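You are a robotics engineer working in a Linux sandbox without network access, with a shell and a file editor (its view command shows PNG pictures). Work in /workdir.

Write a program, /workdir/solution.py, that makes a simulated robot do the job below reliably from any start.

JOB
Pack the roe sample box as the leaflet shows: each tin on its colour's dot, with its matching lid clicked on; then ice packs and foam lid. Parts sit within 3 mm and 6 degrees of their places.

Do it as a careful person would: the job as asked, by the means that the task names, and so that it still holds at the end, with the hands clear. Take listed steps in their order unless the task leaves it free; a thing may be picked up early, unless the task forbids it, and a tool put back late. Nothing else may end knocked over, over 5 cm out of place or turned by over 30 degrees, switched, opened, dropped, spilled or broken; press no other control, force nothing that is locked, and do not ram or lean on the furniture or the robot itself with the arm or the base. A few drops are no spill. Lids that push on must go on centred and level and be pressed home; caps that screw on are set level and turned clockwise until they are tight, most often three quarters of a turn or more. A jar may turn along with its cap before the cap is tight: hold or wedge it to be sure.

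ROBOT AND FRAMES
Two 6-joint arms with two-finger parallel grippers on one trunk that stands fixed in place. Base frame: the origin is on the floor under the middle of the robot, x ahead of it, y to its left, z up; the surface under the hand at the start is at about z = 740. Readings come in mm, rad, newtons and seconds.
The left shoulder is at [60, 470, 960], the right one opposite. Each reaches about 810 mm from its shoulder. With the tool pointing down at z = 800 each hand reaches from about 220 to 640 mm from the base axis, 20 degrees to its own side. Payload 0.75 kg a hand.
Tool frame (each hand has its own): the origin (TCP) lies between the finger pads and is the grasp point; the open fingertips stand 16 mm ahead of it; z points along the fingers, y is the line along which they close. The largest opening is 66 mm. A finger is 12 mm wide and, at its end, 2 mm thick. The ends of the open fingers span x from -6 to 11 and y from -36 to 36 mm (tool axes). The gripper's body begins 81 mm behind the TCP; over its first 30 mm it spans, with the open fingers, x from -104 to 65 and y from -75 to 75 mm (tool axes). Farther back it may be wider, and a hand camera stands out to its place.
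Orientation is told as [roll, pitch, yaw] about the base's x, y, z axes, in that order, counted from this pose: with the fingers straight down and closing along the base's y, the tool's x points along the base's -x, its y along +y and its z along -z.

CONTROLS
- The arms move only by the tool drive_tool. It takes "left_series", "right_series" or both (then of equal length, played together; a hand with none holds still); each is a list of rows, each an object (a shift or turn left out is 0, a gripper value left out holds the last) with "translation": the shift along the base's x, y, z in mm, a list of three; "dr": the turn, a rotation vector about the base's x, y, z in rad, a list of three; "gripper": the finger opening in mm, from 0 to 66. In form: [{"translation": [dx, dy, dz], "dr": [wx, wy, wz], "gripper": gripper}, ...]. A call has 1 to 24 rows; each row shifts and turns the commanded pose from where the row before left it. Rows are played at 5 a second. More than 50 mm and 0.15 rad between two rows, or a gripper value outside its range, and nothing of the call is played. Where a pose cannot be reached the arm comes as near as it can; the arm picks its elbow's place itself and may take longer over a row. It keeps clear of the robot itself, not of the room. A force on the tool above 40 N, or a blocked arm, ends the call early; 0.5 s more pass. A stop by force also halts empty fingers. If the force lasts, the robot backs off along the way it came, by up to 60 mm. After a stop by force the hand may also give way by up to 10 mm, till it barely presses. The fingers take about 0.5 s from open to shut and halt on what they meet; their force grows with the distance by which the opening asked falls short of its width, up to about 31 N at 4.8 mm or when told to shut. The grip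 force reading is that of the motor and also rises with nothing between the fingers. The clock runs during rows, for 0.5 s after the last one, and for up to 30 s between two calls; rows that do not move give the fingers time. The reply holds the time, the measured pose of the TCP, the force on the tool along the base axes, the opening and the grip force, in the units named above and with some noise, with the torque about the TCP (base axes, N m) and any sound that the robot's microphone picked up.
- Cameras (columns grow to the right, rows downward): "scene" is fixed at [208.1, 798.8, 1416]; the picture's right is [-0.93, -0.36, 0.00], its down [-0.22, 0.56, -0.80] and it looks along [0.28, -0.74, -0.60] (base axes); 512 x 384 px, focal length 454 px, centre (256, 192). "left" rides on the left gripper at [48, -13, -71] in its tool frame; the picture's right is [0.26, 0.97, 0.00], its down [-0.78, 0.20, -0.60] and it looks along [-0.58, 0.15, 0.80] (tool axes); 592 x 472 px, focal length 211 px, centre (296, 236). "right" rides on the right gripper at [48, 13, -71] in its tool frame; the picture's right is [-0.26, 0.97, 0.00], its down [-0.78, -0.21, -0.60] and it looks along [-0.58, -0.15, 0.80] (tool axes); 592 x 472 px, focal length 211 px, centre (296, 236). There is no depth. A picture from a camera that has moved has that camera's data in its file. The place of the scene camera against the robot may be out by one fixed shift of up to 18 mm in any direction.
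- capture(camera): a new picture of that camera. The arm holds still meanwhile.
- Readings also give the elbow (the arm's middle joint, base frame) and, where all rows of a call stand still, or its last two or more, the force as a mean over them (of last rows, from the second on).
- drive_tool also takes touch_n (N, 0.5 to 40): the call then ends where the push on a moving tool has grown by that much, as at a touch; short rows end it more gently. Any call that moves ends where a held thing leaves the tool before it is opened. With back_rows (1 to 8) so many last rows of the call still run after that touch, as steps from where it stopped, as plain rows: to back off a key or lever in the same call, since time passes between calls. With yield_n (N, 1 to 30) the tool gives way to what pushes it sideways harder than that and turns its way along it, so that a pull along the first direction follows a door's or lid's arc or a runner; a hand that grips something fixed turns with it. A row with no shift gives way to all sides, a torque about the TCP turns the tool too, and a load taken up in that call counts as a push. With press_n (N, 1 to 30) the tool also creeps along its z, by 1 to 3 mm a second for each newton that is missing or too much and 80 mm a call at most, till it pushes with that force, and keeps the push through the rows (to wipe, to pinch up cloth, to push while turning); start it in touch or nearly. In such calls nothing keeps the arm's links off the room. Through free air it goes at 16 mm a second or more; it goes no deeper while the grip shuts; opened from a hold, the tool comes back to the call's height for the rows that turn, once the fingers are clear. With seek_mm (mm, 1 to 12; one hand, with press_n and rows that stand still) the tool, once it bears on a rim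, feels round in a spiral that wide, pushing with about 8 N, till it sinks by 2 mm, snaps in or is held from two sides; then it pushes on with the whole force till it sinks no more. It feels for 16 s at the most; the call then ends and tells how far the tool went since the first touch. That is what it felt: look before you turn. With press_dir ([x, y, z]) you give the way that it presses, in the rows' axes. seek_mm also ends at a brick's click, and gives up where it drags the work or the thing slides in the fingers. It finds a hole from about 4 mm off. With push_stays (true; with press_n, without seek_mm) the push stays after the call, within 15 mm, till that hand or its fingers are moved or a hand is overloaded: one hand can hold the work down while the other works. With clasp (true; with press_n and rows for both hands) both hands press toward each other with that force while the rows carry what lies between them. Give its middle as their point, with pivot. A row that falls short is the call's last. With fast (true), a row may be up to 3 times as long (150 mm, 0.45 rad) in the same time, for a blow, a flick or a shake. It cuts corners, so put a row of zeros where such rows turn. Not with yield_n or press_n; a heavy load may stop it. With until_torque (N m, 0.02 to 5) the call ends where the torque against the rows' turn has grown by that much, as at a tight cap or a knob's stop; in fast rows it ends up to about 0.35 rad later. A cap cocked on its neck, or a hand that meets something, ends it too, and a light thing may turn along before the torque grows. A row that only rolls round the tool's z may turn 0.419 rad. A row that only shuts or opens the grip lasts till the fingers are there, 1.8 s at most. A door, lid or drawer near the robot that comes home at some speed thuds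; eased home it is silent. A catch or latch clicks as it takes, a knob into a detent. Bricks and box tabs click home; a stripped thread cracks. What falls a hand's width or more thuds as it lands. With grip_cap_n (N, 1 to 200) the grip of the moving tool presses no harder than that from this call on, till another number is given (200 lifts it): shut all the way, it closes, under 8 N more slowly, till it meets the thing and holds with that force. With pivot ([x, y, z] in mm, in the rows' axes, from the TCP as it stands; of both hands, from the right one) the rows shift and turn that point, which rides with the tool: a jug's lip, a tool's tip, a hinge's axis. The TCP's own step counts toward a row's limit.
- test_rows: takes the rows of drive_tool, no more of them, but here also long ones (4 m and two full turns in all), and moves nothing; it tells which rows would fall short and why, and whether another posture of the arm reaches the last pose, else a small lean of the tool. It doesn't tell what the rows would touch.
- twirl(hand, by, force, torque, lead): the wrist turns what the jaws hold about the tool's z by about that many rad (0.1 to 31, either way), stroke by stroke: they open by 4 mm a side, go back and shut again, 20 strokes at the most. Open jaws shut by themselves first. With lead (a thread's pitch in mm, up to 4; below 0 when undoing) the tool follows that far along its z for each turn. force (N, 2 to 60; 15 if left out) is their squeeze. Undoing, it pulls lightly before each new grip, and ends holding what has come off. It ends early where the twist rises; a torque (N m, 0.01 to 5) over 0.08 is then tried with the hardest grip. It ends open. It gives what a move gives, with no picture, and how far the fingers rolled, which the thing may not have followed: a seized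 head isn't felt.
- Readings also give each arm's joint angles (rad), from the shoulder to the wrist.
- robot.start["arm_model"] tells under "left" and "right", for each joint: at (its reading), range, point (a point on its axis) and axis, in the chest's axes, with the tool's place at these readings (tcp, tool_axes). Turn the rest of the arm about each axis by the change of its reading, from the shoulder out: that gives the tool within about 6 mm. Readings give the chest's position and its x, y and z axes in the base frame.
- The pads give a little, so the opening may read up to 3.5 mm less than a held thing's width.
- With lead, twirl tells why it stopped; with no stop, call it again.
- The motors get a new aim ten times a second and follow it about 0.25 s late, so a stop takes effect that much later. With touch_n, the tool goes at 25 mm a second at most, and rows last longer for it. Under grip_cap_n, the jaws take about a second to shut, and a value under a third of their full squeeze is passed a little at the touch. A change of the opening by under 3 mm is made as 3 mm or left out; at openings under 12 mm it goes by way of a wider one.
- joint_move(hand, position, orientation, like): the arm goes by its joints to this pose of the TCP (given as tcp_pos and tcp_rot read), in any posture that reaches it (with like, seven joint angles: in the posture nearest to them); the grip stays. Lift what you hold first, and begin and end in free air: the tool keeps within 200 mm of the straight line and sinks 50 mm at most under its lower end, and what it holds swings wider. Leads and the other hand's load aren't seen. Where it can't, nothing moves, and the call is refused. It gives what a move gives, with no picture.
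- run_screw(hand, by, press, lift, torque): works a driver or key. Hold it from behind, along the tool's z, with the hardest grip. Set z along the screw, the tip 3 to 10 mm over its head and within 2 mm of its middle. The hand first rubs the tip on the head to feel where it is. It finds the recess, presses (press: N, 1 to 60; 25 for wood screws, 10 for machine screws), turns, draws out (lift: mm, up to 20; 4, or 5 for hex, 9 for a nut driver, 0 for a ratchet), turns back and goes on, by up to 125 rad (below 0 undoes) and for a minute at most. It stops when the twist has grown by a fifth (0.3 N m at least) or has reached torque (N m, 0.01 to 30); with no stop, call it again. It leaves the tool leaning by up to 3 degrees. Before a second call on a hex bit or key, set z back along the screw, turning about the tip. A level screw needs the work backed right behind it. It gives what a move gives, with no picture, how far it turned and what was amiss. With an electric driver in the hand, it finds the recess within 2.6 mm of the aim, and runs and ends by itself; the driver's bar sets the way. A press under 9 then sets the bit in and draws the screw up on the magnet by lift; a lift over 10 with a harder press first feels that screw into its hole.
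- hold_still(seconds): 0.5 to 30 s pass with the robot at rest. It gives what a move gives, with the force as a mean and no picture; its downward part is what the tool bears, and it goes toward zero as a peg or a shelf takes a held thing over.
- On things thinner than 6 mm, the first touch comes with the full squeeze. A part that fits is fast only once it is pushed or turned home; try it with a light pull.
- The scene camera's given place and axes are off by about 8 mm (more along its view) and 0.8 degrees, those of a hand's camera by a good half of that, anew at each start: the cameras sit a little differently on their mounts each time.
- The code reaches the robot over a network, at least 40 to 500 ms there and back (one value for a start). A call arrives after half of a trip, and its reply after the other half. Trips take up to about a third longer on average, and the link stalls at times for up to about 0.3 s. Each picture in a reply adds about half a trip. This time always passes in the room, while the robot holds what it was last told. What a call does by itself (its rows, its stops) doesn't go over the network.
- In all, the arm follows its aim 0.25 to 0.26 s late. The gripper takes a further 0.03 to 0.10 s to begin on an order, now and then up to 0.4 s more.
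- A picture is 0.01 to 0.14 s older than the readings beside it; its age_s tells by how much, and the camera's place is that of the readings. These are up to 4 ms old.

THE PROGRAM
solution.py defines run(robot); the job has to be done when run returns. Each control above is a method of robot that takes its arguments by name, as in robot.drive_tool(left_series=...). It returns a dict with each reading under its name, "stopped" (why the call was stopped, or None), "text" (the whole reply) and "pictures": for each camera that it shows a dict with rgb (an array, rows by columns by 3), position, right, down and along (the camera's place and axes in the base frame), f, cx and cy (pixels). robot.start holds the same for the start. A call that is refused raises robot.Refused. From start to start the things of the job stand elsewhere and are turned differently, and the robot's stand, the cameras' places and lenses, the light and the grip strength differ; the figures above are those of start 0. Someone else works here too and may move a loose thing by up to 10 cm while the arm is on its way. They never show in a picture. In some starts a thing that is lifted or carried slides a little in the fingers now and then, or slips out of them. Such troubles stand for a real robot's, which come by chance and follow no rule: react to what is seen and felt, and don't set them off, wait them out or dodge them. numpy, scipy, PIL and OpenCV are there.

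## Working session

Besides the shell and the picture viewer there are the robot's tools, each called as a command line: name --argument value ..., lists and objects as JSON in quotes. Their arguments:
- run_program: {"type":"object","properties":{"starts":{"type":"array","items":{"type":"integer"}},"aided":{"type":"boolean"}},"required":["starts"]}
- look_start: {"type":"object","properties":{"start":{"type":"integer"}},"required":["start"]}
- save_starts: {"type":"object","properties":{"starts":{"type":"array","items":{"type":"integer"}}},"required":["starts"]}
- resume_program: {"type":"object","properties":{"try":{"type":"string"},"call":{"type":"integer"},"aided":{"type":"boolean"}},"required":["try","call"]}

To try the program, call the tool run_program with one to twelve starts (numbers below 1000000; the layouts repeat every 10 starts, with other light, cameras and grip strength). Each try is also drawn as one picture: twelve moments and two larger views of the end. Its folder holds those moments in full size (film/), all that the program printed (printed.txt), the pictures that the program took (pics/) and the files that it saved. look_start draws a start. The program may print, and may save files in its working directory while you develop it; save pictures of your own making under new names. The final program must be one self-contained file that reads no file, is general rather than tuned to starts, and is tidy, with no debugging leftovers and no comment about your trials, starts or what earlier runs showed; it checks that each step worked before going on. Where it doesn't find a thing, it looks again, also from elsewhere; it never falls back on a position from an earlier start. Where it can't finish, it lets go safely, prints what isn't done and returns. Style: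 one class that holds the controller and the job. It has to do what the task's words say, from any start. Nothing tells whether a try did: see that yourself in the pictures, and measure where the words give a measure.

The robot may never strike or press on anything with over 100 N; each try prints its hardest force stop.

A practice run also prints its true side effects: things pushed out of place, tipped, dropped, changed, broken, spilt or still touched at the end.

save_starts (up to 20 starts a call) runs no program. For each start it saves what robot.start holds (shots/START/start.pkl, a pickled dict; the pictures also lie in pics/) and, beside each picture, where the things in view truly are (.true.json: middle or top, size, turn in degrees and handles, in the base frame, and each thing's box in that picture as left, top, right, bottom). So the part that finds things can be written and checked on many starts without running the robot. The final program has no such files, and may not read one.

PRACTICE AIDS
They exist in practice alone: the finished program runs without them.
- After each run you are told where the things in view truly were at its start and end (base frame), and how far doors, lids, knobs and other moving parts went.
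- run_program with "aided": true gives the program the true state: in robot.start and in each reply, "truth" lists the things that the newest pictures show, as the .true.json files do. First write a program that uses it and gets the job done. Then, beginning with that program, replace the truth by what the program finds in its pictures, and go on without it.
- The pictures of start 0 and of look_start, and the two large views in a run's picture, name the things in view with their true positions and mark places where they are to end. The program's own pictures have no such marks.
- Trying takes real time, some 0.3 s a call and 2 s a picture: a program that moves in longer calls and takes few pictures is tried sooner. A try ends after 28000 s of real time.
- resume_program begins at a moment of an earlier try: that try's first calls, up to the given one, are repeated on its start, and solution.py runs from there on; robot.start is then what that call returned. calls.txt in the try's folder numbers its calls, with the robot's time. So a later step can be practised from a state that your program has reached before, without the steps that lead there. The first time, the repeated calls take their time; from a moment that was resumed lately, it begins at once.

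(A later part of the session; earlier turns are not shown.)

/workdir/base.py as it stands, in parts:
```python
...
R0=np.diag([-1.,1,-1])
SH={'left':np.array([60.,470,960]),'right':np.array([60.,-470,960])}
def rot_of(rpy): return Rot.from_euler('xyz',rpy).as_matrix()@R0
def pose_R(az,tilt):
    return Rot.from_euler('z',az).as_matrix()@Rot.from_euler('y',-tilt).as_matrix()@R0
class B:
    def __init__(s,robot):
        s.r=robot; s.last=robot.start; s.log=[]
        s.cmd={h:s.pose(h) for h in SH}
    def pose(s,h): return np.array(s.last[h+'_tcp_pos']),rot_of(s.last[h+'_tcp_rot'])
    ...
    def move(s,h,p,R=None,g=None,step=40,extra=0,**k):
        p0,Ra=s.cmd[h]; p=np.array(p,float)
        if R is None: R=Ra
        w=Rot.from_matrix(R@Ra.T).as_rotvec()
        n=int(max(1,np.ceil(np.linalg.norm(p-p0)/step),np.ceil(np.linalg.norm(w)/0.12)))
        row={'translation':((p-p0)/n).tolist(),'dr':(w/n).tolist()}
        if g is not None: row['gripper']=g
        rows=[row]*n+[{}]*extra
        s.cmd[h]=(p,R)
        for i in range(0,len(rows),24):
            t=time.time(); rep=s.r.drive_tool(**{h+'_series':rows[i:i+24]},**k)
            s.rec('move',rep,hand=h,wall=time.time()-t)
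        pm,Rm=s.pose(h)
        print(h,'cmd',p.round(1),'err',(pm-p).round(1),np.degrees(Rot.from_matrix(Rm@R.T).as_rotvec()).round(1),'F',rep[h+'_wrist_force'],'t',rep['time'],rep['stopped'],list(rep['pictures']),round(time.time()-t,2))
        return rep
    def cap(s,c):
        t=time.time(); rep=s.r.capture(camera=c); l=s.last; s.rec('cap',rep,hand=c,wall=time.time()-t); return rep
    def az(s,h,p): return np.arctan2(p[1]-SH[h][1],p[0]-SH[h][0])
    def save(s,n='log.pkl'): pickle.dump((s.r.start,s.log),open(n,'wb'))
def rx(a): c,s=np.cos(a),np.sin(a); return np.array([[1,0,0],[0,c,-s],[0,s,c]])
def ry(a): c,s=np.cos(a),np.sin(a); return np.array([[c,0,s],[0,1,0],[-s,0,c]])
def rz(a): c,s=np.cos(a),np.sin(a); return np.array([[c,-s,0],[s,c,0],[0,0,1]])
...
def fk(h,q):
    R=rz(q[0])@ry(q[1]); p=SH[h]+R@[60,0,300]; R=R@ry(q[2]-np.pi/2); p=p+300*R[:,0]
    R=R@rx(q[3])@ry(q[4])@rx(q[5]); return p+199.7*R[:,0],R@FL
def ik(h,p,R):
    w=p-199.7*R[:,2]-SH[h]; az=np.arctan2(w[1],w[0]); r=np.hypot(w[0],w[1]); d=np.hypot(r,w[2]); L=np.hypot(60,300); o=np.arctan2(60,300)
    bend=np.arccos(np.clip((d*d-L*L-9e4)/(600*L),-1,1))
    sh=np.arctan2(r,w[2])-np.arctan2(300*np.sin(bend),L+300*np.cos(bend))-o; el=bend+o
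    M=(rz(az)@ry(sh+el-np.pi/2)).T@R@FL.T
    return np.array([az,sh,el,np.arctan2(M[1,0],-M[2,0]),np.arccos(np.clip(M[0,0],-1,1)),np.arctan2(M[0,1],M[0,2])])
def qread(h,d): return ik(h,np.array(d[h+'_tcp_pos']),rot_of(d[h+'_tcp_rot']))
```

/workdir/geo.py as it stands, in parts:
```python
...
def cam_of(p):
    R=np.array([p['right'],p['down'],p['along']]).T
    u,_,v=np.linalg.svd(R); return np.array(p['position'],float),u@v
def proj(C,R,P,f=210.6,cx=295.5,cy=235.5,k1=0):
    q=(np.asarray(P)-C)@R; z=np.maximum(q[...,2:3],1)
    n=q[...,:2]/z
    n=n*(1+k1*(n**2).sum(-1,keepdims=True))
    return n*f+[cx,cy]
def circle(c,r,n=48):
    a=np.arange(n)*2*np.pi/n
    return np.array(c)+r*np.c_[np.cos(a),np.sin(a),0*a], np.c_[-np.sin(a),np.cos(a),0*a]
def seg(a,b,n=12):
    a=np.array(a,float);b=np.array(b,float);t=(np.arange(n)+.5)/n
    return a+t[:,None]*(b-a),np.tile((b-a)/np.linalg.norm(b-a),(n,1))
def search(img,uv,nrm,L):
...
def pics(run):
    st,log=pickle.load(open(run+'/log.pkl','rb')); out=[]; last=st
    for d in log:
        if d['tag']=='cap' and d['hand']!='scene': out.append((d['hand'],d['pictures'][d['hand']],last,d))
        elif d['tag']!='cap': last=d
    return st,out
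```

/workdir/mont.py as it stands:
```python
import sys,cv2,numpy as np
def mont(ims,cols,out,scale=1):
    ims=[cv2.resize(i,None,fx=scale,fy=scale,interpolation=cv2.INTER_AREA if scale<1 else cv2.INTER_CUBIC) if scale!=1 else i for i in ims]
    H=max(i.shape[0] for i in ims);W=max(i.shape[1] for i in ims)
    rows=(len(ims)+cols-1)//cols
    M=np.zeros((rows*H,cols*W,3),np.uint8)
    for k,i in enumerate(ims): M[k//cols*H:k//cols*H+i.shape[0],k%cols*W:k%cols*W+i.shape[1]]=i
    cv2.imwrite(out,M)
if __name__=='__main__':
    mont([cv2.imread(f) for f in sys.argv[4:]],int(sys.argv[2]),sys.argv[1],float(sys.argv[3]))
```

run_program --starts '[0,10]'

```text
start 0: the program ran to its end; ended at 142 s after 120 calls; force stops 0; side effects: none; picture: runs/004_start0/film.png
truly, at the start (base frame, mm): orange roe tin middle [610.0, 222.0, 757.0], turned -104.0 degrees; orange roe tin middle [347.0, -46.0, 757.0], turned 19.0 degrees; black roe tin middle [518.0, 229.0, 757.0], turned 9.0 degrees; black roe tin middle [571.0, 125.0, 757.0], turned -61.0 degrees; yellow roe tin middle [627.0, 322.0, 757.0], turned 77.0 degrees; yellow roe tin middle [294.0, 214.0, 757.0], turned -66.0 degrees; small ice pack middle [431.0, 148.0, 760.0], turned -162.0 degrees; small ice pack middle [316.0, -174.0, 760.0], turned -153.0 degrees; foam box lid middle [526.0, -493.0, 762.0], turned -19.0 degrees; orange tin lid middle [480.0, 311.0, 746.0], turned 82.0 degrees; orange tin lid middle [640.0, 421.0, 746.0], turned 80.0 degrees; black tin lid middle [383.0, 262.0, 746.0], turned 75.0 degrees; black tin lid middle [265.0, -90.0, 746.0], turned -14.0 degrees; yellow tin lid middle [307.0, 79.0, 746.0], turned 115.0 degrees; yellow tin lid middle [400.0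, 353.0, 746.0], turned -64.0 degrees; foam sample box middle [495.0, -100.0, 771.0], turned -90.0 degrees
truly, at the end (base frame, mm): orange roe tin middle [610.0, 222.0, 757.0], turned -104.0 degrees; orange roe tin middle [347.0, -46.0, 757.0], turned 19.0 degrees; black roe tin middle [518.0, 229.0, 757.0], turned 9.0 degrees; black roe tin middle [571.0, 125.0, 757.0], turned -61.0 degrees; yellow roe tin middle [627.0, 322.0, 757.0], turned 77.0 degrees; yellow roe tin middle [294.0, 214.0, 757.0], turned -66.0 degrees; small ice pack middle [431.0, 148.0, 760.0], turned -162.0 degrees; small ice pack middle [316.0, -174.0, 760.0], turned -153.0 degrees; foam box lid middle [526.0, -493.0, 762.0], turned -19.0 degrees; orange tin lid middle [480.0, 311.0, 746.0], turned 82.0 degrees; orange tin lid middle [640.0, 421.0, 746.0], turned 80.0 degrees; black tin lid middle [383.0, 262.0, 746.0], turned 75.0 degrees; black tin lid middle [265.0, -90.0, 746.0], turned -14.0 degrees; yellow tin lid middle [307.0, 79.0, 746.0], turned 115.0 degrees; yellow tin lid middle [400.0, 353.0, 746.0], turned -64.0 degrees; foam sample box middle [495.0, -100.0, 771.0], turned -90.0 degrees
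8] [-0.1  1.5  0.5] F [-2.8, -2.4, 1.7] t 102.8 None [] 0.78
right cmd [ 485.2 -115.7  902.6] err [-2.8 -1.7 -0.3] [0.4 1.2 0.7] F [1.5, 2.7, 1.8] t 104.0 None [] 0.67
right cmd [ 486.9 -114.3  903.5] err [-2.2 -2.4 -0.8] [0.4 1.1 0.2] F [5.1, 5.0, 2.0] t 105.1 None [] 0.48
right cmd [ 490.2 -111.5  905.4] err [-2.6 -2.6 -1.3] [0.3 1.4 0.3] F [1.3, 2.6, 1.3] t 106.2 None [] 0.68
right cmd [ 485.2 -115.7  902.6] err [-1.3 -1.1 -0.4] [0.7 0.9 0.2] F [0.6, 2.0, -0.2] t 107.3 None [] 1.15
right cmd [ 480. -120.  900.] err [-0.8 -1.3 -0.1] [0.6 0.7 0.2] F [4.9, 4.1, 0.1] t 108.5 None [] 0.67
right cmd [ 480. -120.  900.] err [-1.6 -1.7 -0.7] [0.5 0.9 0.5] F [3.6, 2.2, 0.3] t 110.2 None [] 0.72
right cmd [ 480. -120.  900.] err [-1.7 -1.7 -0.8] [0.4 0.9 0.6] F [-1.6, -2.0, 0.0] t 111.3 None [] 0.71
right cmd [ 480. -120.  900.] err [-1.7 -1.8 -0.8] [0.5 0.9 0.6] F [-2.3, -1.9, -0.9] t 112.5 None [] 0.67
right cmd [ 480. -120.  900.] err [-1.5 -2.  -0.8] [0.4 0.9 0.2] F [-1.9, -2.4, 0.1] t 113.6 None [] 1.11
right cmd [ 480. -120.  900.] err [-2.  -1.7 -0.9] [0.4 0.9 0.8] F [0.2, -0.6, 0.0] t 114.7 None [] 0.9
right cmd [ 480. -120.  900.] err [-1.6 -2.5 -0.9] [0.3 1.  0. ] F [4.1, 3.3, 0.6] t 115.8 None [] 0.85
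right cmd [ 480. -120.  900.] err [-3.  -2.  -0.9] [0.4 1.4 0.4] F [-6.0, -4.9, -1.9] t 117.0 None [] 0.81
right cmd [ 480. -120.  900.] err [-2.5 -2.5 -0.9] [0.4 1.3 0.2] F [-1.7, -1.6, -0.5] t 118.1 None [] 0.95
right cmd [ 480. -120.  900.] err [-2.1 -2.8 -1.2] [ 0.3  1.3 -0.2] F [-1.6, -1.2, 0.0] t 119.2 None [] 0.85
right cmd [ 480. -120.  900.] err [-2.3 -1.7 -1. ] [0.5 1.1 0.4] F [6.0, 5.6, 1.3] t 120.3 None [] 0.76
right cmd [ 480. -120.  900.] err [-3.3 -2.7 -1.7] [0.2 1.5 0.1] F [-6.5, -5.3, -2.3] t 121.4 None [] 0.66
right cmd [ 480. -120.  900.] err [-3.2 -2.2 -1.5] [0.4 1.4 0.4] F [1.4, 2.0, 2.2] t 122.6 None [] 0.6
right cmd [ 480. -120.  900.] err [-2.8 -2.7 -1.6] [0.2 1.4 0.1] F [-1.8, -2.5, 0.5] t 123.7 None [] 0.52
right cmd [ 480. -120.  900.] err [-2.8 -2.3 -1.4] [0.4 1.4 0.1] F [1.0, 1.7, 0.4] t 124.8 None [] 0.57
right cmd [ 480. -120.  900.] err [-2.3 -2.7 -1.1] [0.3 1.2 0.1] F [-1.3, -0.7, -0.3] t 125.9 None [] 0.59
right cmd [ 480. -120.  900.] err [-2.7 -2.3 -1.1] [0.3 1.3 0.1] F [-3.8, -3.8, -0.4] t 127.0 None [] 0.75
right cmd [ 480. -120.  900.] err [-2.8 -2.4 -1.1] [0.1 1.2 0.9] F [-4.3, -2.8, -0.6] t 128.2 None [] 0.63
right cmd [ 480. -120.  900.] err [-2.7 -2.4 -1.1] [0.2 1.2 0.6] F [-4.0, -3.4, -0.2] t 129.3 None [] 0.53

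start 10: the program ran to its end; ended at 98 s after 120 calls; force stops 0; side effects: none; picture: runs/004_start10/film.png
truly, at the start (base frame, mm): orange roe tin middle [610.0, 222.0, 757.0], turned -104.0 degrees; orange roe tin middle [347.0, -46.0, 757.0], turned 19.0 degrees; black roe tin middle [518.0, 229.0, 757.0], turned 9.0 degrees; black roe tin middle [571.0, 125.0, 757.0], turned -61.0 degrees; yellow roe tin middle [627.0, 322.0, 757.0], turned 77.0 degrees; yellow roe tin middle [294.0, 214.0, 757.0], turned -66.0 degrees; small ice pack middle [431.0, 148.0, 760.0], turned -162.0 degrees; small ice pack middle [316.0, -174.0, 760.0], turned -153.0 degrees; foam box lid middle [526.0, -493.0, 762.0], turned -19.0 degrees; orange tin lid middle [480.0, 311.0, 746.0], turned 82.0 degrees; orange tin lid middle [640.0, 421.0, 746.0], turned 80.0 degrees; black tin lid middle [383.0, 262.0, 746.0], turned 75.0 degrees; black tin lid middle [265.0, -90.0, 746.0], turned -14.0 degrees; yellow tin lid middle [307.0, 79.0, 746.0], turned 115.0 degrees; yellow tin lid middle [400.0, 353.0, 746.0], turned -64.0 degrees; foam sample box middle [495.0, -100.0, 771.0], turned -90.0 degrees
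truly, at the end (base frame, mm): orange roe tin middle [610.0, 222.0, 757.0], turned -104.0 degrees; orange roe tin middle [347.0, -46.0, 757.0], turned 19.0 degrees; black roe tin middle [518.0, 229.0, 757.0], turned 9.0 degrees; black roe tin middle [571.0, 125.0, 757.0], turned -61.0 degrees; yellow roe tin middle [627.0, 322.0, 757.0], turned 77.0 degrees; yellow roe tin middle [294.0, 214.0, 757.0], turned -66.0 degrees; small ice pack middle [431.0, 148.0, 760.0], turned -162.0 degrees; small ice pack middle [316.0, -174.0, 760.0], turned -153.0 degrees; foam box lid middle [526.0, -493.0, 762.0], turned -19.0 degrees; orange tin lid middle [480.0, 311.0, 746.0], turned 82.0 degrees; orange tin lid middle [640.0, 421.0, 746.0], turned 80.0 degrees; black tin lid middle [383.0, 262.0, 746.0], turned 75.0 degrees; black tin lid middle [265.0, -90.0, 746.0], turned -14.0 degrees; yellow tin lid middle [307.0, 79.0, 746.0], turned 115.0 degrees; yellow tin lid middle [400.0, 353.0, 746.0], turned -64.0 degrees; foam sample box middle [495.0, -100.0, 771.0], turned -90.0 degrees
901.7] err [-2.3 -1.8  0.5] [0.3 1.2 0.7] F [-1.2, -1.2, 1.5] t 69.8 None [] 0.52
right cmd [ 485.2 -115.7  902.6] err [-1.6 -1.1  0.4] [0.4 1.1 0.3] F [2.9, 2.3, 2.6] t 70.6 None [] 0.53
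right cmd [ 486.9 -114.3  903.5] err [-1.7 -2.   0.2] [0.2 1.  0.4] F [-0.9, -1.6, 1.5] t 71.4 None [] 0.77
right cmd [ 490.2 -111.5  905.4] err [-1.2 -1.4  0.1] [0.4 1.  0.3] F [2.0, 1.4, 1.5] t 72.1 None [] 0.53
right cmd [ 485.2 -115.7  902.6] err [0.3 0.3 1.3] [0.9 0.5 0.2] F [1.8, 2.2, -0.8] t 72.9 None [] 0.72
right cmd [ 480. -120.  900.] err [-0.1 -0.1  0.9] [0.9 0.6 0.3] F [0.9, 1.0, -0.5] t 73.7 None [] 0.6
right cmd [ 480. -120.  900.] err [-0.9 -1.   0.5] [0.6 0.9 0.6] F [-1.0, -0.7, -0.4] t 74.5 None [] 0.38
right cmd [ 480. -120.  900.] err [-0.8 -1.3  0.5] [0.6 0.8 0.3] F [-2.5, -1.7, -1.2] t 75.2 None [] 0.4
right cmd [ 480. -120.  900.] err [-0.8 -1.3  0.5] [0.5 0.9 0.5] F [-1.5, -2.2, -0.7] t 76.0 None [] 0.45
right cmd [ 480. -120.  900.] err [-0.7 -1.3  0.4] [0.4 0.8 0.3] F [-3.9, -2.7, -0.3] t 76.8 None [] 0.61
right cmd [ 480. -120.  900.] err [-0.9 -1.2  0.4] [0.5 0.8 0.7] F [5.7, 4.5, 1.7] t 77.5 None [] 0.42
right cmd [ 480. -120.  900.] err [-1.  -1.2  0.3] [0.6 1.  0.1] F [-2.8, -2.2, -0.6] t 78.3 None [] 0.4
right cmd [ 480. -120.  900.] err [-0.9 -1.4  0.2] [0.5 0.9 0.3] F [-1.1, -1.0, 0.7] t 79.2 None [] 0.58
right cmd [ 480. -120.  900.] err [-1.4 -1.   0.2] [ 0.6  1.1 -0. ] F [-6.1, -3.6, -0.7] t 80.0 None [] 0.39
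right cmd [ 480. -120.  900.] err [-1.1 -1.4  0.1] [0.4 1.  0.2] F [3.6, 2.0, 2.1] t 80.8 None [] 0.54
right cmd [ 480. -120.  900.] err [-1.6 -0.7  0.2] [0.6 1.1 0.1] F [-4.1, -3.2, -1.0] t 81.5 None [] 0.43
right cmd [ 480. -120.  900.] err [-1.2 -1.2  0.1] [0.5 1.1 0. ] F [4.1, 2.9, 1.7] t 82.3 None [] 0.59
right cmd [ 480. -120.  900.] err [-1.7 -0.7  0.1] [0.6 1.2 0.2] F [-3.5, -3.2, -1.5] t 83.0 None [] 0.62
right cmd [ 480. -120.  900.] err [-1.4 -1.3 -0.2] [0.5 1.1 0.1] F [-1.1, -1.2, 0.2] t 83.8 None [] 0.55
right cmd [ 480. -120.  900.] err [-1.9 -0.7 -0.1] [0.7 1.2 0.3] F [-3.8, -3.0, -0.1] t 84.6 None [] 0.51
right cmd [ 480. -120.  900.] err [-1.3 -1.4 -0.1] [0.5 1.1 0.1] F [-0.5, -0.5, 1.0] t 85.3 None [] 0.49
right cmd [ 480. -120.  900.] err [-1.5 -1.2 -0.1] [0.6 1.2 0.1] F [2.8, 2.6, 1.5] t 86.1 None [] 0.36
right cmd [ 480. -120.  900.] err [-1.7 -1.1 -0.2] [0.4 1.  0.6] F [1.6, 1.8, 0.4] t 86.8 None [] 0.34
right cmd [ 480. -120.  900.] err [-1.5 -1.3 -0.2] [0.4 1.  0.5] F [-3.1, -2.8, -0.8] t 87.6 None [] 0.59
```

```bash
cd /workdir; ls runs
```

```text
002_start4
003_start0
004_start0
004_start10
```

```bash
cd /workdir; python3 -c "import matplotlib; print(matplotlib.__version__)"; python3 -c "
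from base import *
np.set_printoptions(suppress=True,linewidth=200)
for run in ('004_start0','004_start10'):
  st,log=pickle.load(open(f'runs/{run}/log.pkl','rb'));h='right'
  print(sum(d.get('wall',0) for d in log))
  L=[d for d in log if d['tag']=='move' and d['hand']==h][0:]
  q0=ik(h,*L[0]['cmd'][h])
  for j in range(6):
    S=L[1+18*j:19+18*j]
    print(j,'c',' '.join('%5.0f'%(1e3*(ik(h,*d['cmd'][h])-q0)[j]) for d in S))
    print(j,'r',' '.join('%5.1f'%(1e3*(qread(h,d)-q0)[j]) for d in S))
  for d in log[-4:]: print((1e3*(qread(h,d)-q0)).round(1),d['right_wrist_force'],d['right_tcp_pos'])
"; ls -la --time-style=full-iso runs/004_start*/log.pkl runs/004_start*/solution.py
```

```text
85.85207629203796
0 c     6    12    18    24    36    30    24    18    12     6     0    -6   -12   -18   -24   -36   -18     0
0 r  -8.1   0.5   9.6   9.7  24.6  24.8  17.6  10.6   7.4  -0.8  -7.3 -12.7 -15.9 -25.4 -31.5 -44.1 -28.8 -13.5
1 c     6    12    18    24    36    30    24    18    12     6     0    -6   -12   -18   -24   -36   -18     0
1 r  -4.5  -4.6   5.4  11.6  24.8  25.3  24.4  24.8  24.5  23.2  17.2  14.0   7.8   1.8  -3.9 -16.0 -17.2 -12.6
2 c     6    12    18    24    36    30    24    18    12     6     0    -6   -12   -18   -24   -36   -18     0
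2 r  11.1  14.0  19.2  24.1  36.8  37.0  34.1  35.6  23.7  20.0   8.8   6.2  -1.1  -7.0  -9.9 -25.1 -16.4  -1.3
3 c    12    24    36    48    72    60    48    36    24    12     0   -12   -24   -36   -48   -72   -36     0
3 r  40.6  51.8  62.6  72.9  92.9  86.5  81.0  65.5  59.0  42.2  39.4  16.8  14.6  -2.0 -21.3 -36.2  -9.5  25.8
4 c    12    24    36    48    72    60    48    36    24    12     0   -12   -24   -36   -48   -72   -36     0
4 r  19.8  26.8  47.5  56.5  73.3  71.2  70.5  43.6  43.9  36.6  11.3   8.9  -2.2 -23.8 -39.2 -57.4 -34.0  -0.0
5 c    12    24    36    48    72    60    48    36    24    12    -0   -12   -24   -36   -48   -72   -36    -0
5 r -17.1  -5.7   5.5  27.3  37.4  41.9  18.8  12.6   8.4 -14.4 -20.2 -40.4 -43.6 -58.2 -68.7 -92.2 -72.5 -30.5
[ -8.   -2.5   4.3  27.9  12.8 -30.5] [-3.1, -2.4, -0.3] [477.4, -122.3, 899.1]
[ -8.   -2.2   3.4  27.8  13.3 -30.4] [-2.5, -2.7, -0.7] [477.5, -122.2, 899.2]
[ -8.1  -2.1   2.8  27.9  13.8 -30.5] [-2.0, -2.0, -0.2] [477.6, -122.2, 899.3]
[ -8.1  -2.1   2.8  27.9  13.8 -30.5] [-1.9, -1.8, 0.4] [477.6, -122.2, 899.3]
63.18947076797485
0 c     6    12    18    24    36    30    24    18    12     6     0    -6   -12   -18   -24   -36   -18     0
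0 r  -5.8   1.5   7.5  14.5  25.7  25.6  22.2  12.0   9.8   2.9  -2.9 -10.0 -14.5 -22.6 -27.7 -41.9 -28.0  -8.0
1 c     6    12    18    24    36    30    24    18    12     6     0    -6   -12   -18   -24   -36   -18     0
1 r   4.4   4.3   5.9  12.6  23.6  22.7  22.8  22.5  22.4  22.7  21.7  12.7   9.1   6.6  -2.2 -14.0 -14.6 -12.8
2 c     6    12    18    24    36    30    24    18    12     6     0    -6   -12   -18   -24   -36   -18     0
2 r   2.5  12.5  12.8  19.3  27.6  29.8  30.1  25.8  18.0  11.0   6.6   2.2 -10.0 -11.0 -17.0 -31.3 -16.5  -4.1
3 c    12    24    36    48    72    60    48    36    24    12     0   -12   -24   -36   -48   -72   -36     0
3 r  41.4  52.5  54.5  68.3  95.0  90.2  76.8  66.5  58.3  41.7  30.3  22.4  10.8   0.6  -8.9 -34.8  -7.4  25.6
4 c    12    24    36    48    72    60    48    36    24    12     0   -12   -24   -36   -48   -72   -36     0
4 r  18.5  23.9  41.6  47.0  72.7  73.2  60.9  56.7  41.6  31.2  17.6   0.6  -7.7 -22.6 -35.0 -60.9 -37.6  -0.8
5 c    12    24    36    48    72    60    48    36    24    12    -0   -12   -24   -36   -48   -72   -36    -0
5 r -19.5   0.8   6.6  24.7  39.6  39.7  23.5  16.8   2.6  -9.2 -18.1 -35.7 -44.8 -62.3 -69.1 -95.1 -66.4 -27.6
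[ -7.6  -0.9  -0.1  26.9  10.5 -27.6] [-2.9, -2.1, -0.4] [478.6, -121.2, 899.9]
[ -7.7  -0.8  -0.7  27.   11.  -27.7] [-2.2, -2.1, -0.2] [478.7, -121.2, 900.0]
[ -7.7  -0.3  -1.5  27.   11.3 -27.7] [-2.0, -1.5, 0.1] [478.8, -121.1, 900.0]
[ -7.7  -0.5  -1.6  27.   11.5 -27.7] [-2.2, -1.8, 0.4] [478.8, -121.1, 900.1]
-rw-r--r-- 1 agent agent 7552462 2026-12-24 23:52:08.123876018 +0000 runs/004_start0/log.pkl
-rw-r--r-- 1 agent agent    3402 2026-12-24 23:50:34.999876388 +0000 runs/004_start0/solution.py
-rw-r--r-- 1 agent agent 7552769 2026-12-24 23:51:43.375874974 +0000 runs/004_start10/log.pkl
-rw-r--r-- 1 agent agent    3402 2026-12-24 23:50:33.842435920 +0000 runs/004_start10/solution.pyTraceback (most recent call last):
  File "<string>", line 1, in <module>
    import matplotlib; print(matplotlib.__version__)
    ^^^^^^^^^^^^^^^^^
ModuleNotFoundError: No module named 'matplotlib'
```

```bash
cd /workdir; python3 - <<'E'
s=open('base.py').read()
s=s.replace("s.cmd={h:s.pose(h) for h in SH}","s.cmd={h:(s.pose(h)[0],R0.copy()) for h in SH}; s.f=open('out.txt','w')")
s=s.replace("round(time.time()-t,2))\n        return rep","round(time.time()-t,2),file=s.f,flush=True)\n        return rep")
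open('base.py','w').write(s)
E
cat > e3.py <<'E'
def run(robot):
    b=B(robot); rng=np.random.default_rng(1)
    h='left'; sc=robot.start['pictures']['scene']
    z=np.array(sc['down']); a=np.array(sc['along']); r=np.array(sc['right'])
    p=np.array(sc['position'])+380*a+100*z
    b.move('right',[330,-400,1000])
    for tw in (0,45,90,135,180):
        t=np.radians(tw); x=np.cos(t)*r+np.sin(t)*a; R=np.c_[x,np.cross(z,x),z]; u,_,v=np.linalg.svd(R); R=u@v
        if tw>90: break
        b.move(h,p,R,extra=2); b.cap('scene')
        if tw==90:
            b.move(h,p,R,g=20,extra=4); b.cap('scene'); b.move(h,p,R,g=66,extra=3)
    b.move(h,[400,400,950],R0); b.move(h,[400,400,1000],R0)
    # jitter
    h='right'
    p=np.array([480,-120,900.]); R=pose_R(b.az(h,p),np.radians(20)); b.move(h,p,R,extra=2)
    for k in range(6): b.move(h,p,R); b.log[-1]['note']='zero'
    for k in range(8): b.move(h,p+[0,0,.01*(k%2+1)],R); b.log[-1]['note']='tiny'
    for k in range(8): b.move(h,p+[0,0,.01*(k%2+1)],R,extra=4); b.log[-1]['note']='tiny+4'
    for k in range(12): b.move(h,p+[0,0,-2*k],R); b.log[-1]['note']='down2'
    for k in range(3):
        b.move(h,p+[0,0,20],R); b.log[-1]['note']='up'
        b.move(h,p+[0,0,-10],R,step=3); b.log[-1]['note']='slowdown'
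    for k in range(3):
        b.move(h,p+[0,0,20],R); b.log[-1]['note']='up'
        b.move(h,p+[0,0,-10],R,step=30); b.log[-1]['note']='fastdown'
    for k in range(36):
        p=np.array([rng.uniform(400,520),rng.uniform(-230,-60),rng.uniform(880,1020)])
        d=np.hypot(p[0]-60,p[1]+470); t=np.radians(rng.uniform(-20,30)); t=max(t,np.arcsin((d-570)/200)) if d>500 else t
        R=pose_R(b.az(h,p),t)@rz(rng.uniform(-1,1))@rx(rng.uniform(-.2,.2))
        b.move(h,p,R,extra=2); b.cap(h)
    p=np.array([480,-480,850.]); b.move(h,[450,-450,950],R0); b.move(h,p,pose_R(0,-.3))
    for g in (66,56,46,33,20,10,0):
        b.move(h,p,g=g,extra=4); b.cap(h)
    b.save()
E
cat base.py e3.py > solution.py
```

```text
(no output)
```

run_program --starts '[0]'

```text
start 0: the program ran to its end; ended at 235 s after 147 calls; force stops 0; side effects: none; picture: runs/005_start0/film.png
truly, at the start (base frame, mm): orange roe tin middle [610.0, 222.0, 757.0], turned -104.0 degrees; orange roe tin middle [347.0, -46.0, 757.0], turned 19.0 degrees; black roe tin middle [518.0, 229.0, 757.0], turned 9.0 degrees; black roe tin middle [571.0, 125.0, 757.0], turned -61.0 degrees; yellow roe tin middle [627.0, 322.0, 757.0], turned 77.0 degrees; yellow roe tin middle [294.0, 214.0, 757.0], turned -66.0 degrees; small ice pack middle [431.0, 148.0, 760.0], turned -162.0 degrees; small ice pack middle [316.0, -174.0, 760.0], turned -153.0 degrees; foam box lid middle [526.0, -493.0, 762.0], turned -19.0 degrees; orange tin lid middle [480.0, 311.0, 746.0], turned 82.0 degrees; orange tin lid middle [640.0, 421.0, 746.0], turned 80.0 degrees; black tin lid middle [383.0, 262.0, 746.0], turned 75.0 degrees; black tin lid middle [265.0, -90.0, 746.0], turned -14.0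 degrees; yellow tin lid middle [307.0, 79.0, 746.0], turned 115.0 degrees; yellow tin lid middle [400.0, 353.0, 746.0], turned -64.0 degrees; foam sample box middle [495.0, -100.0, 771.0], turned -90.0 degrees
truly, at the end (base frame, mm): orange roe tin middle [610.0, 222.0, 757.0], turned -104.0 degrees; orange roe tin middle [347.0, -46.0, 757.0], turned 19.0 degrees; black roe tin middle [518.0, 229.0, 757.0], turned 9.0 degrees; black roe tin middle [571.0, 125.0, 757.0], turned -61.0 degrees; yellow roe tin middle [627.0, 322.0, 757.0], turned 77.0 degrees; yellow roe tin middle [294.0, 214.0, 757.0], turned -66.0 degrees; small ice pack middle [431.0, 148.0, 760.0], turned -162.0 degrees; small ice pack middle [316.0, -174.0, 760.0], turned -153.0 degrees; foam box lid middle [526.0, -493.0, 762.0], turned -19.0 degrees; orange tin lid middle [480.0, 311.0, 746.0], turned 82.0 degrees; orange tin lid middle [640.0, 421.0, 746.0], turned 80.0 degrees; black tin lid middle [383.0, 262.0, 746.0], turned 75.0 degrees; black tin lid middle [265.0, -90.0, 746.0], turned -14.0 degrees; yellow tin lid middle [307.0, 79.0, 746.0], turned 115.0 degrees; yellow tin lid middle [400.0, 353.0, 746.0], turned -64.0 degrees; foam sample box middle [495.0, -100.0, 771.0], turned -90.0 degrees
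```

```bash
cd /workdir; cat > f3.py <<'E'
from base import *
from geo import *
from mont import mont
np.set_printoptions(suppress=True,linewidth=200)
st,log=pickle.load(open('runs/005_start0/log.pkl','rb'));h='right'
for d in log:
    if 'note' in d: print('%-8s'%d['note'],(1e3*(qread(h,d)-ik(h,*d['cmd'][h]))).round(0),(np.array(d['right_tcp_pos'])-d['cmd'][h][0]).round(1),d['right_wrist_force'])
ims=[]
for d in log:
    if d['tag']=='move': last=d
    if d['tag']=='cap' and d['hand']=='scene':
        p=d['pictures']['scene'];C,R=cam_of(p);im=(255*(p['rgb'][:,:,::-1]/255.)**.55).astype(np.uint8);im=cv2.resize(im,None,fx=2,fy=2,interpolation=cv2.INTER_CUBIC)
        t=np.array(last['left_tcp_pos']);Rt=rot_of(last['left_tcp_rot'])
        ax=0 if abs(Rt[:,0]@R[:,0])>.8 else 1
        for a in range(-100,101,20):
            for z in range(-200,21,20):
                u=proj(C,R,t+Rt[:,ax]*a+Rt[:,2]*z,p['f']*2,511.5,383.5);cv2.circle(im,tuple(int(round(v)) for v in u),2 if a and z else 3,(0,0,255) if a and z else (255,255,0),-1)
        ims.append(im[:,170:850])
mont([ims[0],ims[2],ims[1],ims[3]],2,'v/m.png')
E
python3 f3.py
```

```text
zero     [ -4.  -9.   9.   7.  19. -16.] [-3.6 -4.6  0.6] [-8.5, -8.0, 1.1]
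zero     [ -4.  -8.   7.   7.  20. -16.] [-3.4 -4.4  0.6] [-8.4, -6.3, -0.3]
zero     [ -4.  -8.   8.   7.  19. -16.] [-3.3 -4.3  0.7] [-6.8, -7.2, 1.2]
zero     [ -4.  -8.   7.   7.  19. -16.] [-3.2 -4.2  0.7] [-7.1, -5.6, 0.9]
zero     [ -5.  -8.   5.   8.  20. -16.] [-3.  -4.2  1. ] [-6.8, -5.8, 1.2]
zero     [ -5.  -7.   5.  10.  21. -19.] [-2.9 -4.1  1. ] [-6.5, -5.6, 1.6]
tiny     [ -5.  -7.   4.  10.  21. -18.] [-2.9 -4.   1. ] [-5.8, -4.4, 0.5]
tiny     [ -5.  -7.   4.  10.  21. -18.] [-2.8 -3.9  1. ] [-6.0, -4.4, 1.3]
tiny     [ -5.  -6.   3.  10.  22. -18.] [-2.7 -3.8  1. ] [-5.2, -4.2, 1.8]
tiny     [ -5.  -6.   3.  10.  21. -18.] [-2.7 -3.7  0.9] [-4.9, -4.6, 0.7]
tiny     [ -5.  -6.   2.  10.  22. -18.] [-2.6 -3.7  0.9] [-4.5, -4.3, 1.6]
tiny     [ -4.  -7.   4.   8.  19. -15.] [-2.7 -3.5  1. ] [-5.0, -3.3, 1.9]
tiny     [ -4.  -7.   4.   8.  19. -15.] [-2.7 -3.5  1. ] [-3.6, -3.3, 1.1]
tiny     [ -4.  -6.   3.   8.  19. -15.] [-2.6 -3.4  0.9] [-3.2, -3.5, 1.7]
tiny+4   [ -4.  -6.   3.   8.  19. -15.] [-2.6 -3.3  0.8] [-3.5, -2.8, 1.2]
tiny+4   [ -4.  -6.   3.   8.  19. -15.] [-2.6 -3.3  0.8] [-2.6, -2.5, 0.7]
tiny+4   [ -4.  -5.   3.   8.  19. -15.] [-2.5 -3.2  0.7] [-3.2, -2.3, 1.9]
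tiny+4   [ -4.  -5.   3.   8.  18. -15.] [-2.5 -3.2  0.6] [-3.2, -2.1, 0.3]
tiny+4   [ -4.  -5.   3.   8.  18. -15.] [-2.5 -3.1  0.5] [-3.3, -2.2, 0.4]
tiny+4   [ -4.  -4.   2.   9.  19. -16.] [-2.5 -3.1  0.3] [-2.5, -2.3, 1.1]
tiny+4   [ -4.  -4.   2.   9.  19. -16.] [-2.5 -3.1  0.2] [-1.8, -1.5, 0.6]
tiny+4   [ -4.  -3.   2.   9.  19. -16.] [-2.5 -3.   0.1] [-1.8, -1.6, 0.7]
down2    [ -4.  -4.   2.   9.  19. -16.] [-2.5 -3.   0.1] [-0.8, -1.5, -0.1]
down2    [ -4.  -6.  -1.  10.  21. -17.] [-2.1 -2.7  2.2] [0.7, 2.3, 3.0]
down2    [ -4.  -8.  -3.   9.  21. -16.] [-1.6 -2.2  4.1] [0.0, 0.2, 4.4]
down2    [ -4.  -8.  -4.   9.  22. -16.] [-1.3 -2.2  4.1] [-1.3, -1.4, 4.7]
down2    [ -4.  -9.  -5.   9.  23. -16.] [-1.2 -2.1  5.1] [0.7, 0.5, 4.9]
down2    [ -4.  -9.  -7.   9.  25. -16.] [-1.1 -1.9  5.8] [0.5, 0.7, 4.1]
down2    [ -4.  -7.  -8.   9.  25. -16.] [-0.8 -1.6  5.1] [0.8, 1.4, 3.1]
down2    [ -4.  -6. -10.   9.  25. -17.] [-0.4 -1.5  5. ] [1.7, 0.1, 4.7]
down2    [ -4.  -6. -10.   9.  25. -16.] [-0.5 -1.4  5.1] [1.6, 0.9, 3.9]
down2    [ -4.  -7.  -8.   9.  24. -16.] [-0.8 -1.6  5. ] [0.6, 0.8, 3.4]
down2    [ -4.  -7.  -9.   9.  25. -17.] [-0.5 -1.7  5.3] [2.2, 0.2, 4.4]
down2    [ -4.  -9.  -4.   9.  22. -17.] [-1.1 -2.   4.7] [-0.1, 1.2, 5.2]
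up       [ -3.  24.   5.   9.  15. -17.] [ -3.8  -3.6 -15.5] [1.2, 1.1, -7.0]
slowdown [ -5.  -6. -11.  11.  27. -18.] [-0.5 -1.7  5.4] [0.9, 0.8, 4.4]
up       [ -3.  27.   0.   8.  17. -16.] [ -3.2  -3.2 -16. ] [2.6, 1.5, -6.5]
slowdown [ -4.  -6. -12.   9.  27. -16.] [-0.4 -1.2  5.7] [0.6, 0.0, 5.7]
up       [ -3.  28.  -1.   9.  17. -17.] [ -3.1  -3.  -15.9] [2.4, 2.0, -7.0]
slowdown [ -4.  -7.  -9.   9.  26. -16.] [-0.8 -1.5  5.5] [2.0, 1.1, 5.4]
up       [ -3.  23.   8.   9.  13. -17.] [ -4.1  -3.9 -15.9] [2.2, 1.7, -6.6]
fastdown [ -4.  -8.  -9.  10.  26. -17.] [-1.  -1.6  5.8] [1.2, 0.0, 3.9]
up       [ -3.  24.   8.  10.  12. -18.] [ -4.2  -3.9 -16.5] [1.6, 1.2, -6.5]
fastdown [ -4.  -9.  -7.  10.  25. -16.] [-1.2 -1.7  5.4] [1.6, 1.3, 4.1]
up       [ -3.  24.   6.   8.  14. -15.] [ -4.2  -3.7 -16. ] [2.0, 2.0, -7.1]
fastdown [ -4.  -8.  -7.  10.  24. -17.] [-1.  -1.7  4.9] [0.6, 0.6, 4.8]
```

View /workdir/v/m.png

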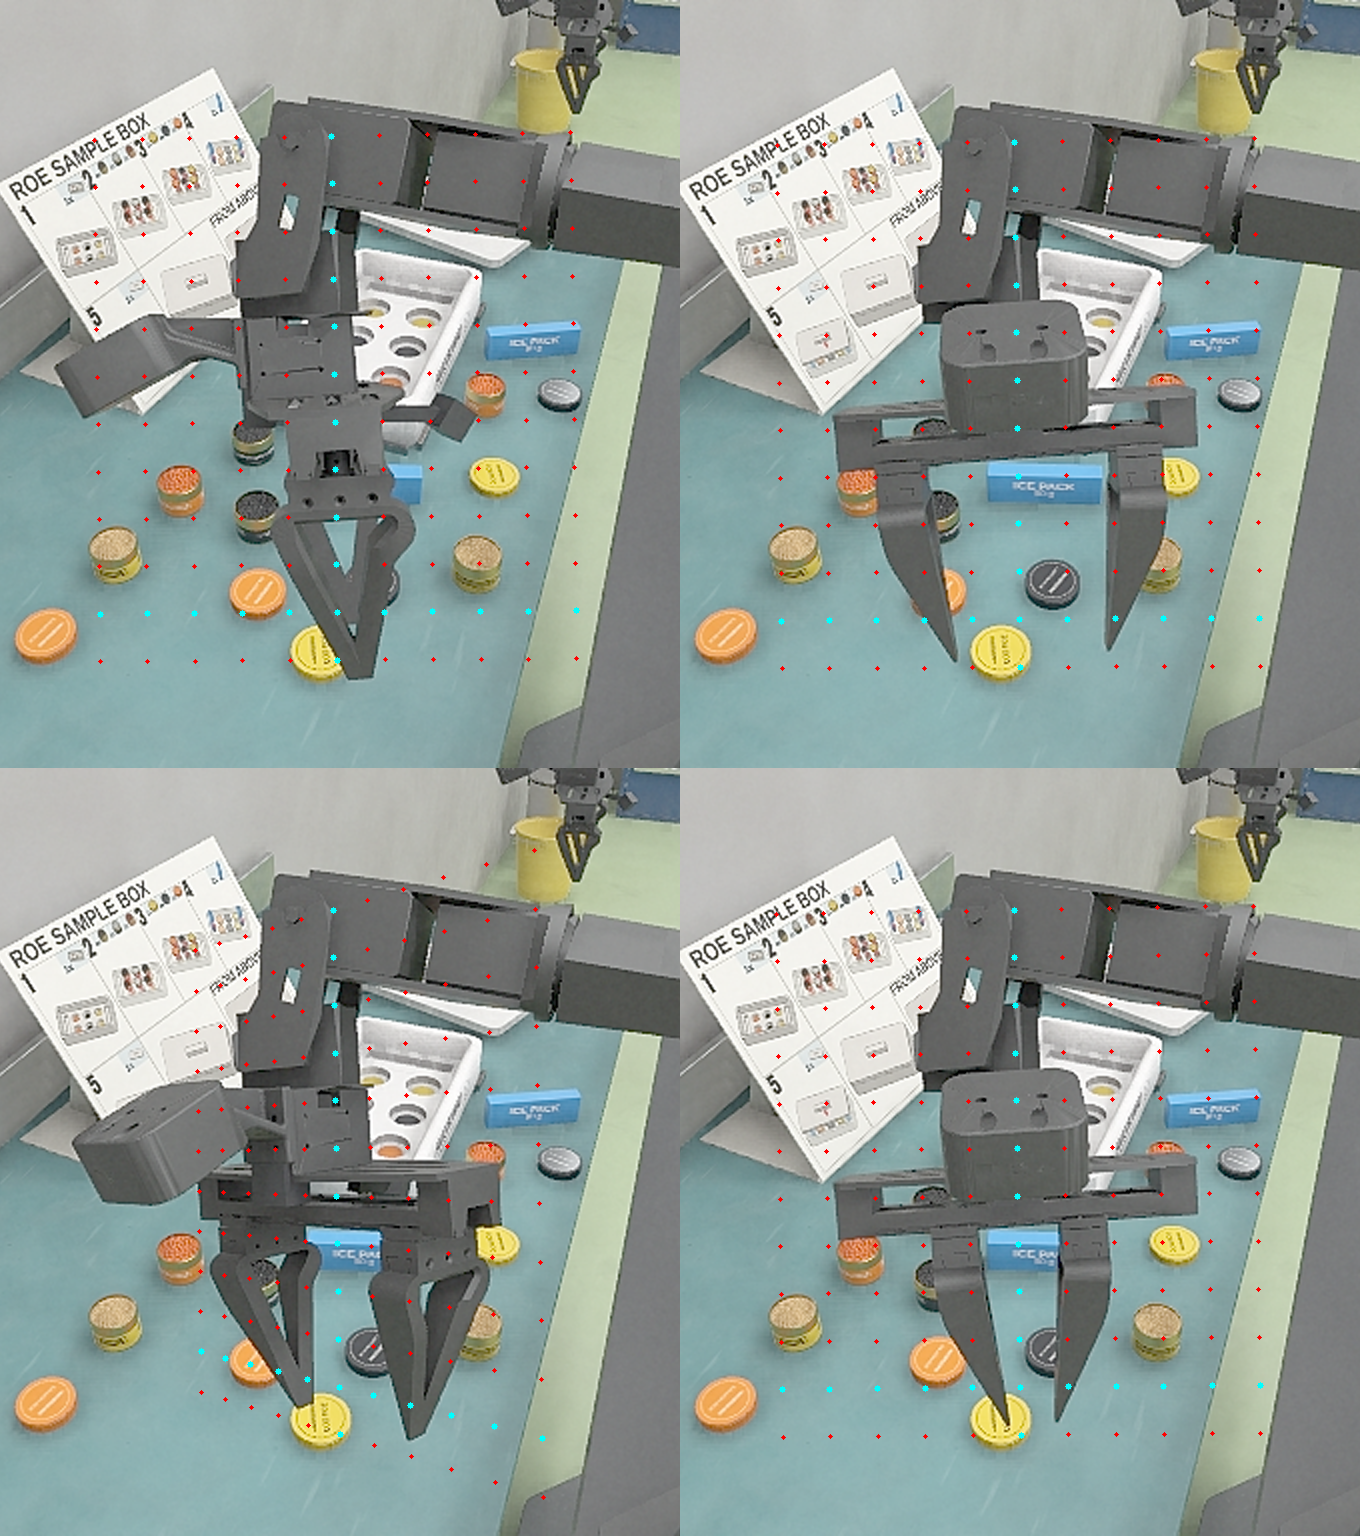

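```bash
cd /workdir; cat > f4.py <<'E'
from base import *
from geo import *
np.set_printoptions(suppress=True,linewidth=200)
st,P=pics('runs/005_start0'); P=P[:36]+pics('runs/003_start0')[1][:9]
fm=np.max([p['rgb'].max(2) for h,p,_,_ in P],0)<75
fm=cv2.dilate(fm.astype(np.uint8),np.ones((11,11)))>0
B_=np.array([495,-100,0.])
def model(full):
    L=[]
    for a in(-1,1):
        for b in(-1,0,1):
            L.append(circle([a*35,b*70,758.7],15.85))
            if full:L.append(circle([a*35,b*70,770],23.8))
    L+= [seg([93,-140,802],[93,140,802],40),seg([-70,163,802],[70,163,802],20),seg([-70,-163,802],[70,-163,802],20),seg([-93,-140,802],[-93,140,802],40)]
    return np.vstack([l[0] for l in L])+B_,np.vstack([l[1] for l in L])
out=[]
for h,p,rd,_ in P:
    C0,Rr=cam_of(p); x=np.r_[8,5,-6,np.radians([-2.1,-.5,3])]
    cam=lambda x:(C0+x[:3],Rot.from_rotvec(x[3:]).as_matrix()@Rr)
    for L,full in [(10,0),(8,0),(6,0),(4,0),(4,0),(3,1),(2,1),(2,1)]:
        M,T=model(full);C,R=cam(x);uv=proj(C,R,M);t=proj(C,R,M+T*.1)-uv;t/=np.linalg.norm(t,axis=1)[:,None]+1e-9;n=np.c_[-t[:,1],t[:,0]]
        ok=(uv>5).all(1)&(uv<[586,466]).all(1)&((M-C)@R[:,2]>10);ui=uv.clip(0,[591,471]).astype(int);ok&=~fm[ui[:,1],ui[:,0]]
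        d,gr=search(p['rgb'].astype(np.float32),uv,n,L);ok&=gr>12;u=(uv+d[:,None]*n)[ok]
        s=least_squares(lambda x:((proj(*cam(x),M[ok])-u)*n[ok]).sum(1),x,loss='cauchy',f_scale=L/6,x_scale='jac');x=s.x
    out.append((cam(x),(C0,Rr),rd,np.median(abs(s.fun))))
print([round(o[3],2) for o in out])
pickle.dump(out,open('v/cams5.pkl','wb'))
E
python3 f4.py
cat > f5.py <<'E'
from base import *
from geo import *
np.set_printoptions(suppress=True,linewidth=200)
out=[o for o in pickle.load(open('v/cams5.pkl','rb')) if o[3]<.25];h='right'
Q=[qread(h,o[2]) for o in out]
mt=[]
for o,q in zip(out,Q):
    p,R=fk(h,q);mt.append(np.r_[(o[1][0]-p)@R,Rot.from_matrix(R.T@o[1][1]).as_rotvec()])
mt=np.array(mt);print(mt.mean(0),mt.std(0));m0=mt.mean(0)
def jac(q):
    J=[];p,R=fk(h,q)
    for j in range(6):
        d=q.copy();d[j]+=1e-5;p2,R2=fk(h,d);J.append(np.r_[p2-p,Rot.from_matrix(R2@R.T).as_rotvec()]/1e-5)
    return np.array(J).T
def grav(q):
    def U(q):
        R=rz(q[0])@ry(q[1]); e=R@[60,0,300]; R=R@ry(q[2]-np.pi/2); w=e+300*R[:,0];R=R@rx(q[3])@ry(q[4])@rx(q[5])
        return (.8*e[2]*.7+.75*(e[2]+w[2])/2+.7*(w+R@[90,0,10])[2])*9.81e-3
    return np.array([(U(q+1e-5*np.eye(6)[j])-U(q))/1e-5 for j in range(6)])
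G=[grav(q) for q in Q]
FT=[jac(q).T@np.r_[np.array(o[2][h+'_wrist_force'])/1000,o[2][h+'_ft_torque']] for o,q in zip(out,Q)]
E=[ik(h,*o[2]['cmd'][h])-q for o,q in zip(out,Q)]
def res(x,use):
    r=[]
    for o,q,g,ft in zip(out,Q,G,FT):
        qq=q+x[:6]+x[12:18]*g*use[0]+x[18:24]*ft*use[1]+use[3]*(x[30:36]*np.sin(q)+x[36:42]*np.cos(q))
        p,R=fk(h,qq);C=p+R@(m0[:3]+x[6:9]);Rc=R@Rot.from_rotvec(x[9:12]).as_matrix()@Rot.from_rotvec(m0[3:]).as_matrix()
        if use[2]:
            Rb=Rot.from_rotvec(x[27:30]).as_matrix();C=SH[h]+x[24:27]+Rb@(C-SH[h]);Rc=Rb@Rc
        r.append(np.r_[C-o[0][0],Rot.from_matrix(Rc@o[0][1].T).as_rotvec()*200])
    return np.r_[np.ravel(r),x*np.r_[[3]*6,[.03]*3,[20]*3,[3]*12,[.03]*3,[10]*3,[10]*12]]
for use in [(0,0,0,0),(1,0,0,0),(1,1,0,0),(1,0,1,0),(1,1,1,0),(1,1,1,1)]:
    s=least_squares(res,np.zeros(42),args=(use,),x_scale='jac');r=s.fun[:6*len(Q)].reshape(-1,6);x=s.x
    print(use,r.std(0).round(2),'\n off',(x[:6]*1e3).round(0),'mount',x[6:9].round(1),(x[9:12]*1e3).round(0),'grav',(x[12:18]*1e3).round(1),'ft',(x[18:24]*1e3).round(1),'base',x[24:27].round(1),(x[27:30]*1e3).round(0),(x[30:]*1e3).round(0))
E
python3 f5.py
```

```text
[np.float64(0.11), np.float64(0.09), np.float64(0.1), np.float64(0.1), np.float64(0.11), np.float64(0.09), np.float64(0.11), np.float64(0.1), np.float64(0.11), np.float64(0.11), np.float64(0.12), np.float64(0.11), np.float64(0.1), np.float64(0.11), np.float64(0.12), np.float64(0.11), np.float64(0.12), np.float64(0.09), np.float64(0.1), np.float64(0.1), np.float64(0.1), np.float64(0.16), np.float64(0.09), np.float64(0.11), np.float64(0.09), np.float64(0.11), np.float64(0.13), np.float64(0.11), np.float64(0.1), np.float64(0.12), np.float64(0.31), np.float64(0.09), np.float64(0.12), np.float64(0.12), np.float64(0.09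), np.float64(0.11), np.float64(0.13), np.float64(0.11), np.float64(0.09), np.float64(0.09), np.float64(0.14), np.float64(0.11), np.float64(0.38), np.float64(0.14), np.float64(0.11)]
[ 47.4954826   12.70613291 -71.71875893  -0.44770451  -0.582075     1.757638  ] [0.22071935 0.30970297 0.25911561 0.00093804 0.00086367 0.00063101]
(0, 0, 0, 0) [0.79 0.63 0.52 0.38 0.4  0.32] 
 off [ 13.  11. -26. -39.  31. -32.] mount [-9.4 -1.6  9.8] [-5.  3. -1.] grav [0. 0. 0. 0. 0. 0.] ft [0. 0. 0. 0. 0. 0.] base [0. 0. 0.] [0. 0. 0.] [0. 0. 0. 0. 0. 0. 0. 0. 0. 0. 0. 0.]
(1, 0, 0, 0) [0.75 0.6  0.39 0.4  0.43 0.23] 
 off [ 13.  19. -22. -39.  29. -32.] mount [-9.1 -1.6  9. ] [-5.  3. -1.] grav [  0.    0.9   1.2  15.1   8.5 -99.7] ft [0. 0. 0. 0. 0. 0.] base [0. 0. 0.] [0. 0. 0.] [0. 0. 0. 0. 0. 0. 0. 0. 0. 0. 0. 0.]
(1, 1, 0, 0) [0.73 0.59 0.38 0.41 0.45 0.24] 
 off [ 13.  19. -25. -39.  30. -32.] mount [-9.1 -1.6  9. ] [-5.  3. -1.] grav [   0.     0.8    0.5   14.5    9.8 -106.6] ft [ 0.6  0.  -0.   1.4 -0.2  5.3] base [0. 0. 0.] [0. 0. 0.] [0. 0. 0. 0. 0. 0. 0. 0. 0. 0. 0. 0.]
(1, 0, 1, 0) [0.51 0.3  0.22 0.22 0.34 0.12] 
 off [ 12. -11. -14. -44.  25. -32.] mount [-8.4 -1.4 11.7] [-3.  1. -1.] grav [ -0.    0.3   0.3   6.8   2.  -37. ] ft [ 0. -0.  0. -0. -0.  0.] base [1.  2.2 3.4] [-8. 20.  1.] [0. 0. 0. 0. 0. 0. 0. 0. 0. 0. 0. 0.]
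(1, 1, 1, 0) [0.5  0.29 0.22 0.22 0.35 0.13] 
 off [ 12. -12. -16. -44.  25. -32.] mount [-8.4 -1.4 11.6] [-3.  1. -1.] grav [  0.    0.2  -0.3   6.8   2.8 -37.6] ft [ 0.2  0.  -0.1  0.9 -0.  -0.8] base [0.9 2.1 3.4] [-9. 20.  1.] [0. 0. 0. 0. 0. 0. 0. 0. 0. 0. 0. 0.]
(1, 1, 1, 1) [0.44 0.27 0.2  0.2  0.36 0.17] 
 off [ -9.   6. -33. -44.  25. -32.] mount [-8.5 -1.4 11.7] [-3.  1. -1.] grav [ -0.    2.5  -5.6   6.2   5.9 -42.4] ft [-0.1  0.1 -0.1  0.9 -0.  -1.6] base [0.3 1.5 4.9] [-7. 18. -1.] [10. 12. -1. -1. -1.  0. 21. -0. -3.  0. -1.  0.]
```

```bash
cd /workdir; python3 -c "
from geo import *
from mont import mont
st,P=pics('runs/005_start0');P=P[36:]
print([p[2]['right_opening'] for p in P])
ims=[(255*(P[i][1]['rgb'][:,:,::-1]/255.)**.5).astype(np.uint8) for i in (0,3,4,6)]
mont(ims,2,'v/m.png',1.5)
"
```

```text
[66.0, 56.0, 46.0, 33.0, 20.0, 10.0, 0.0]
```

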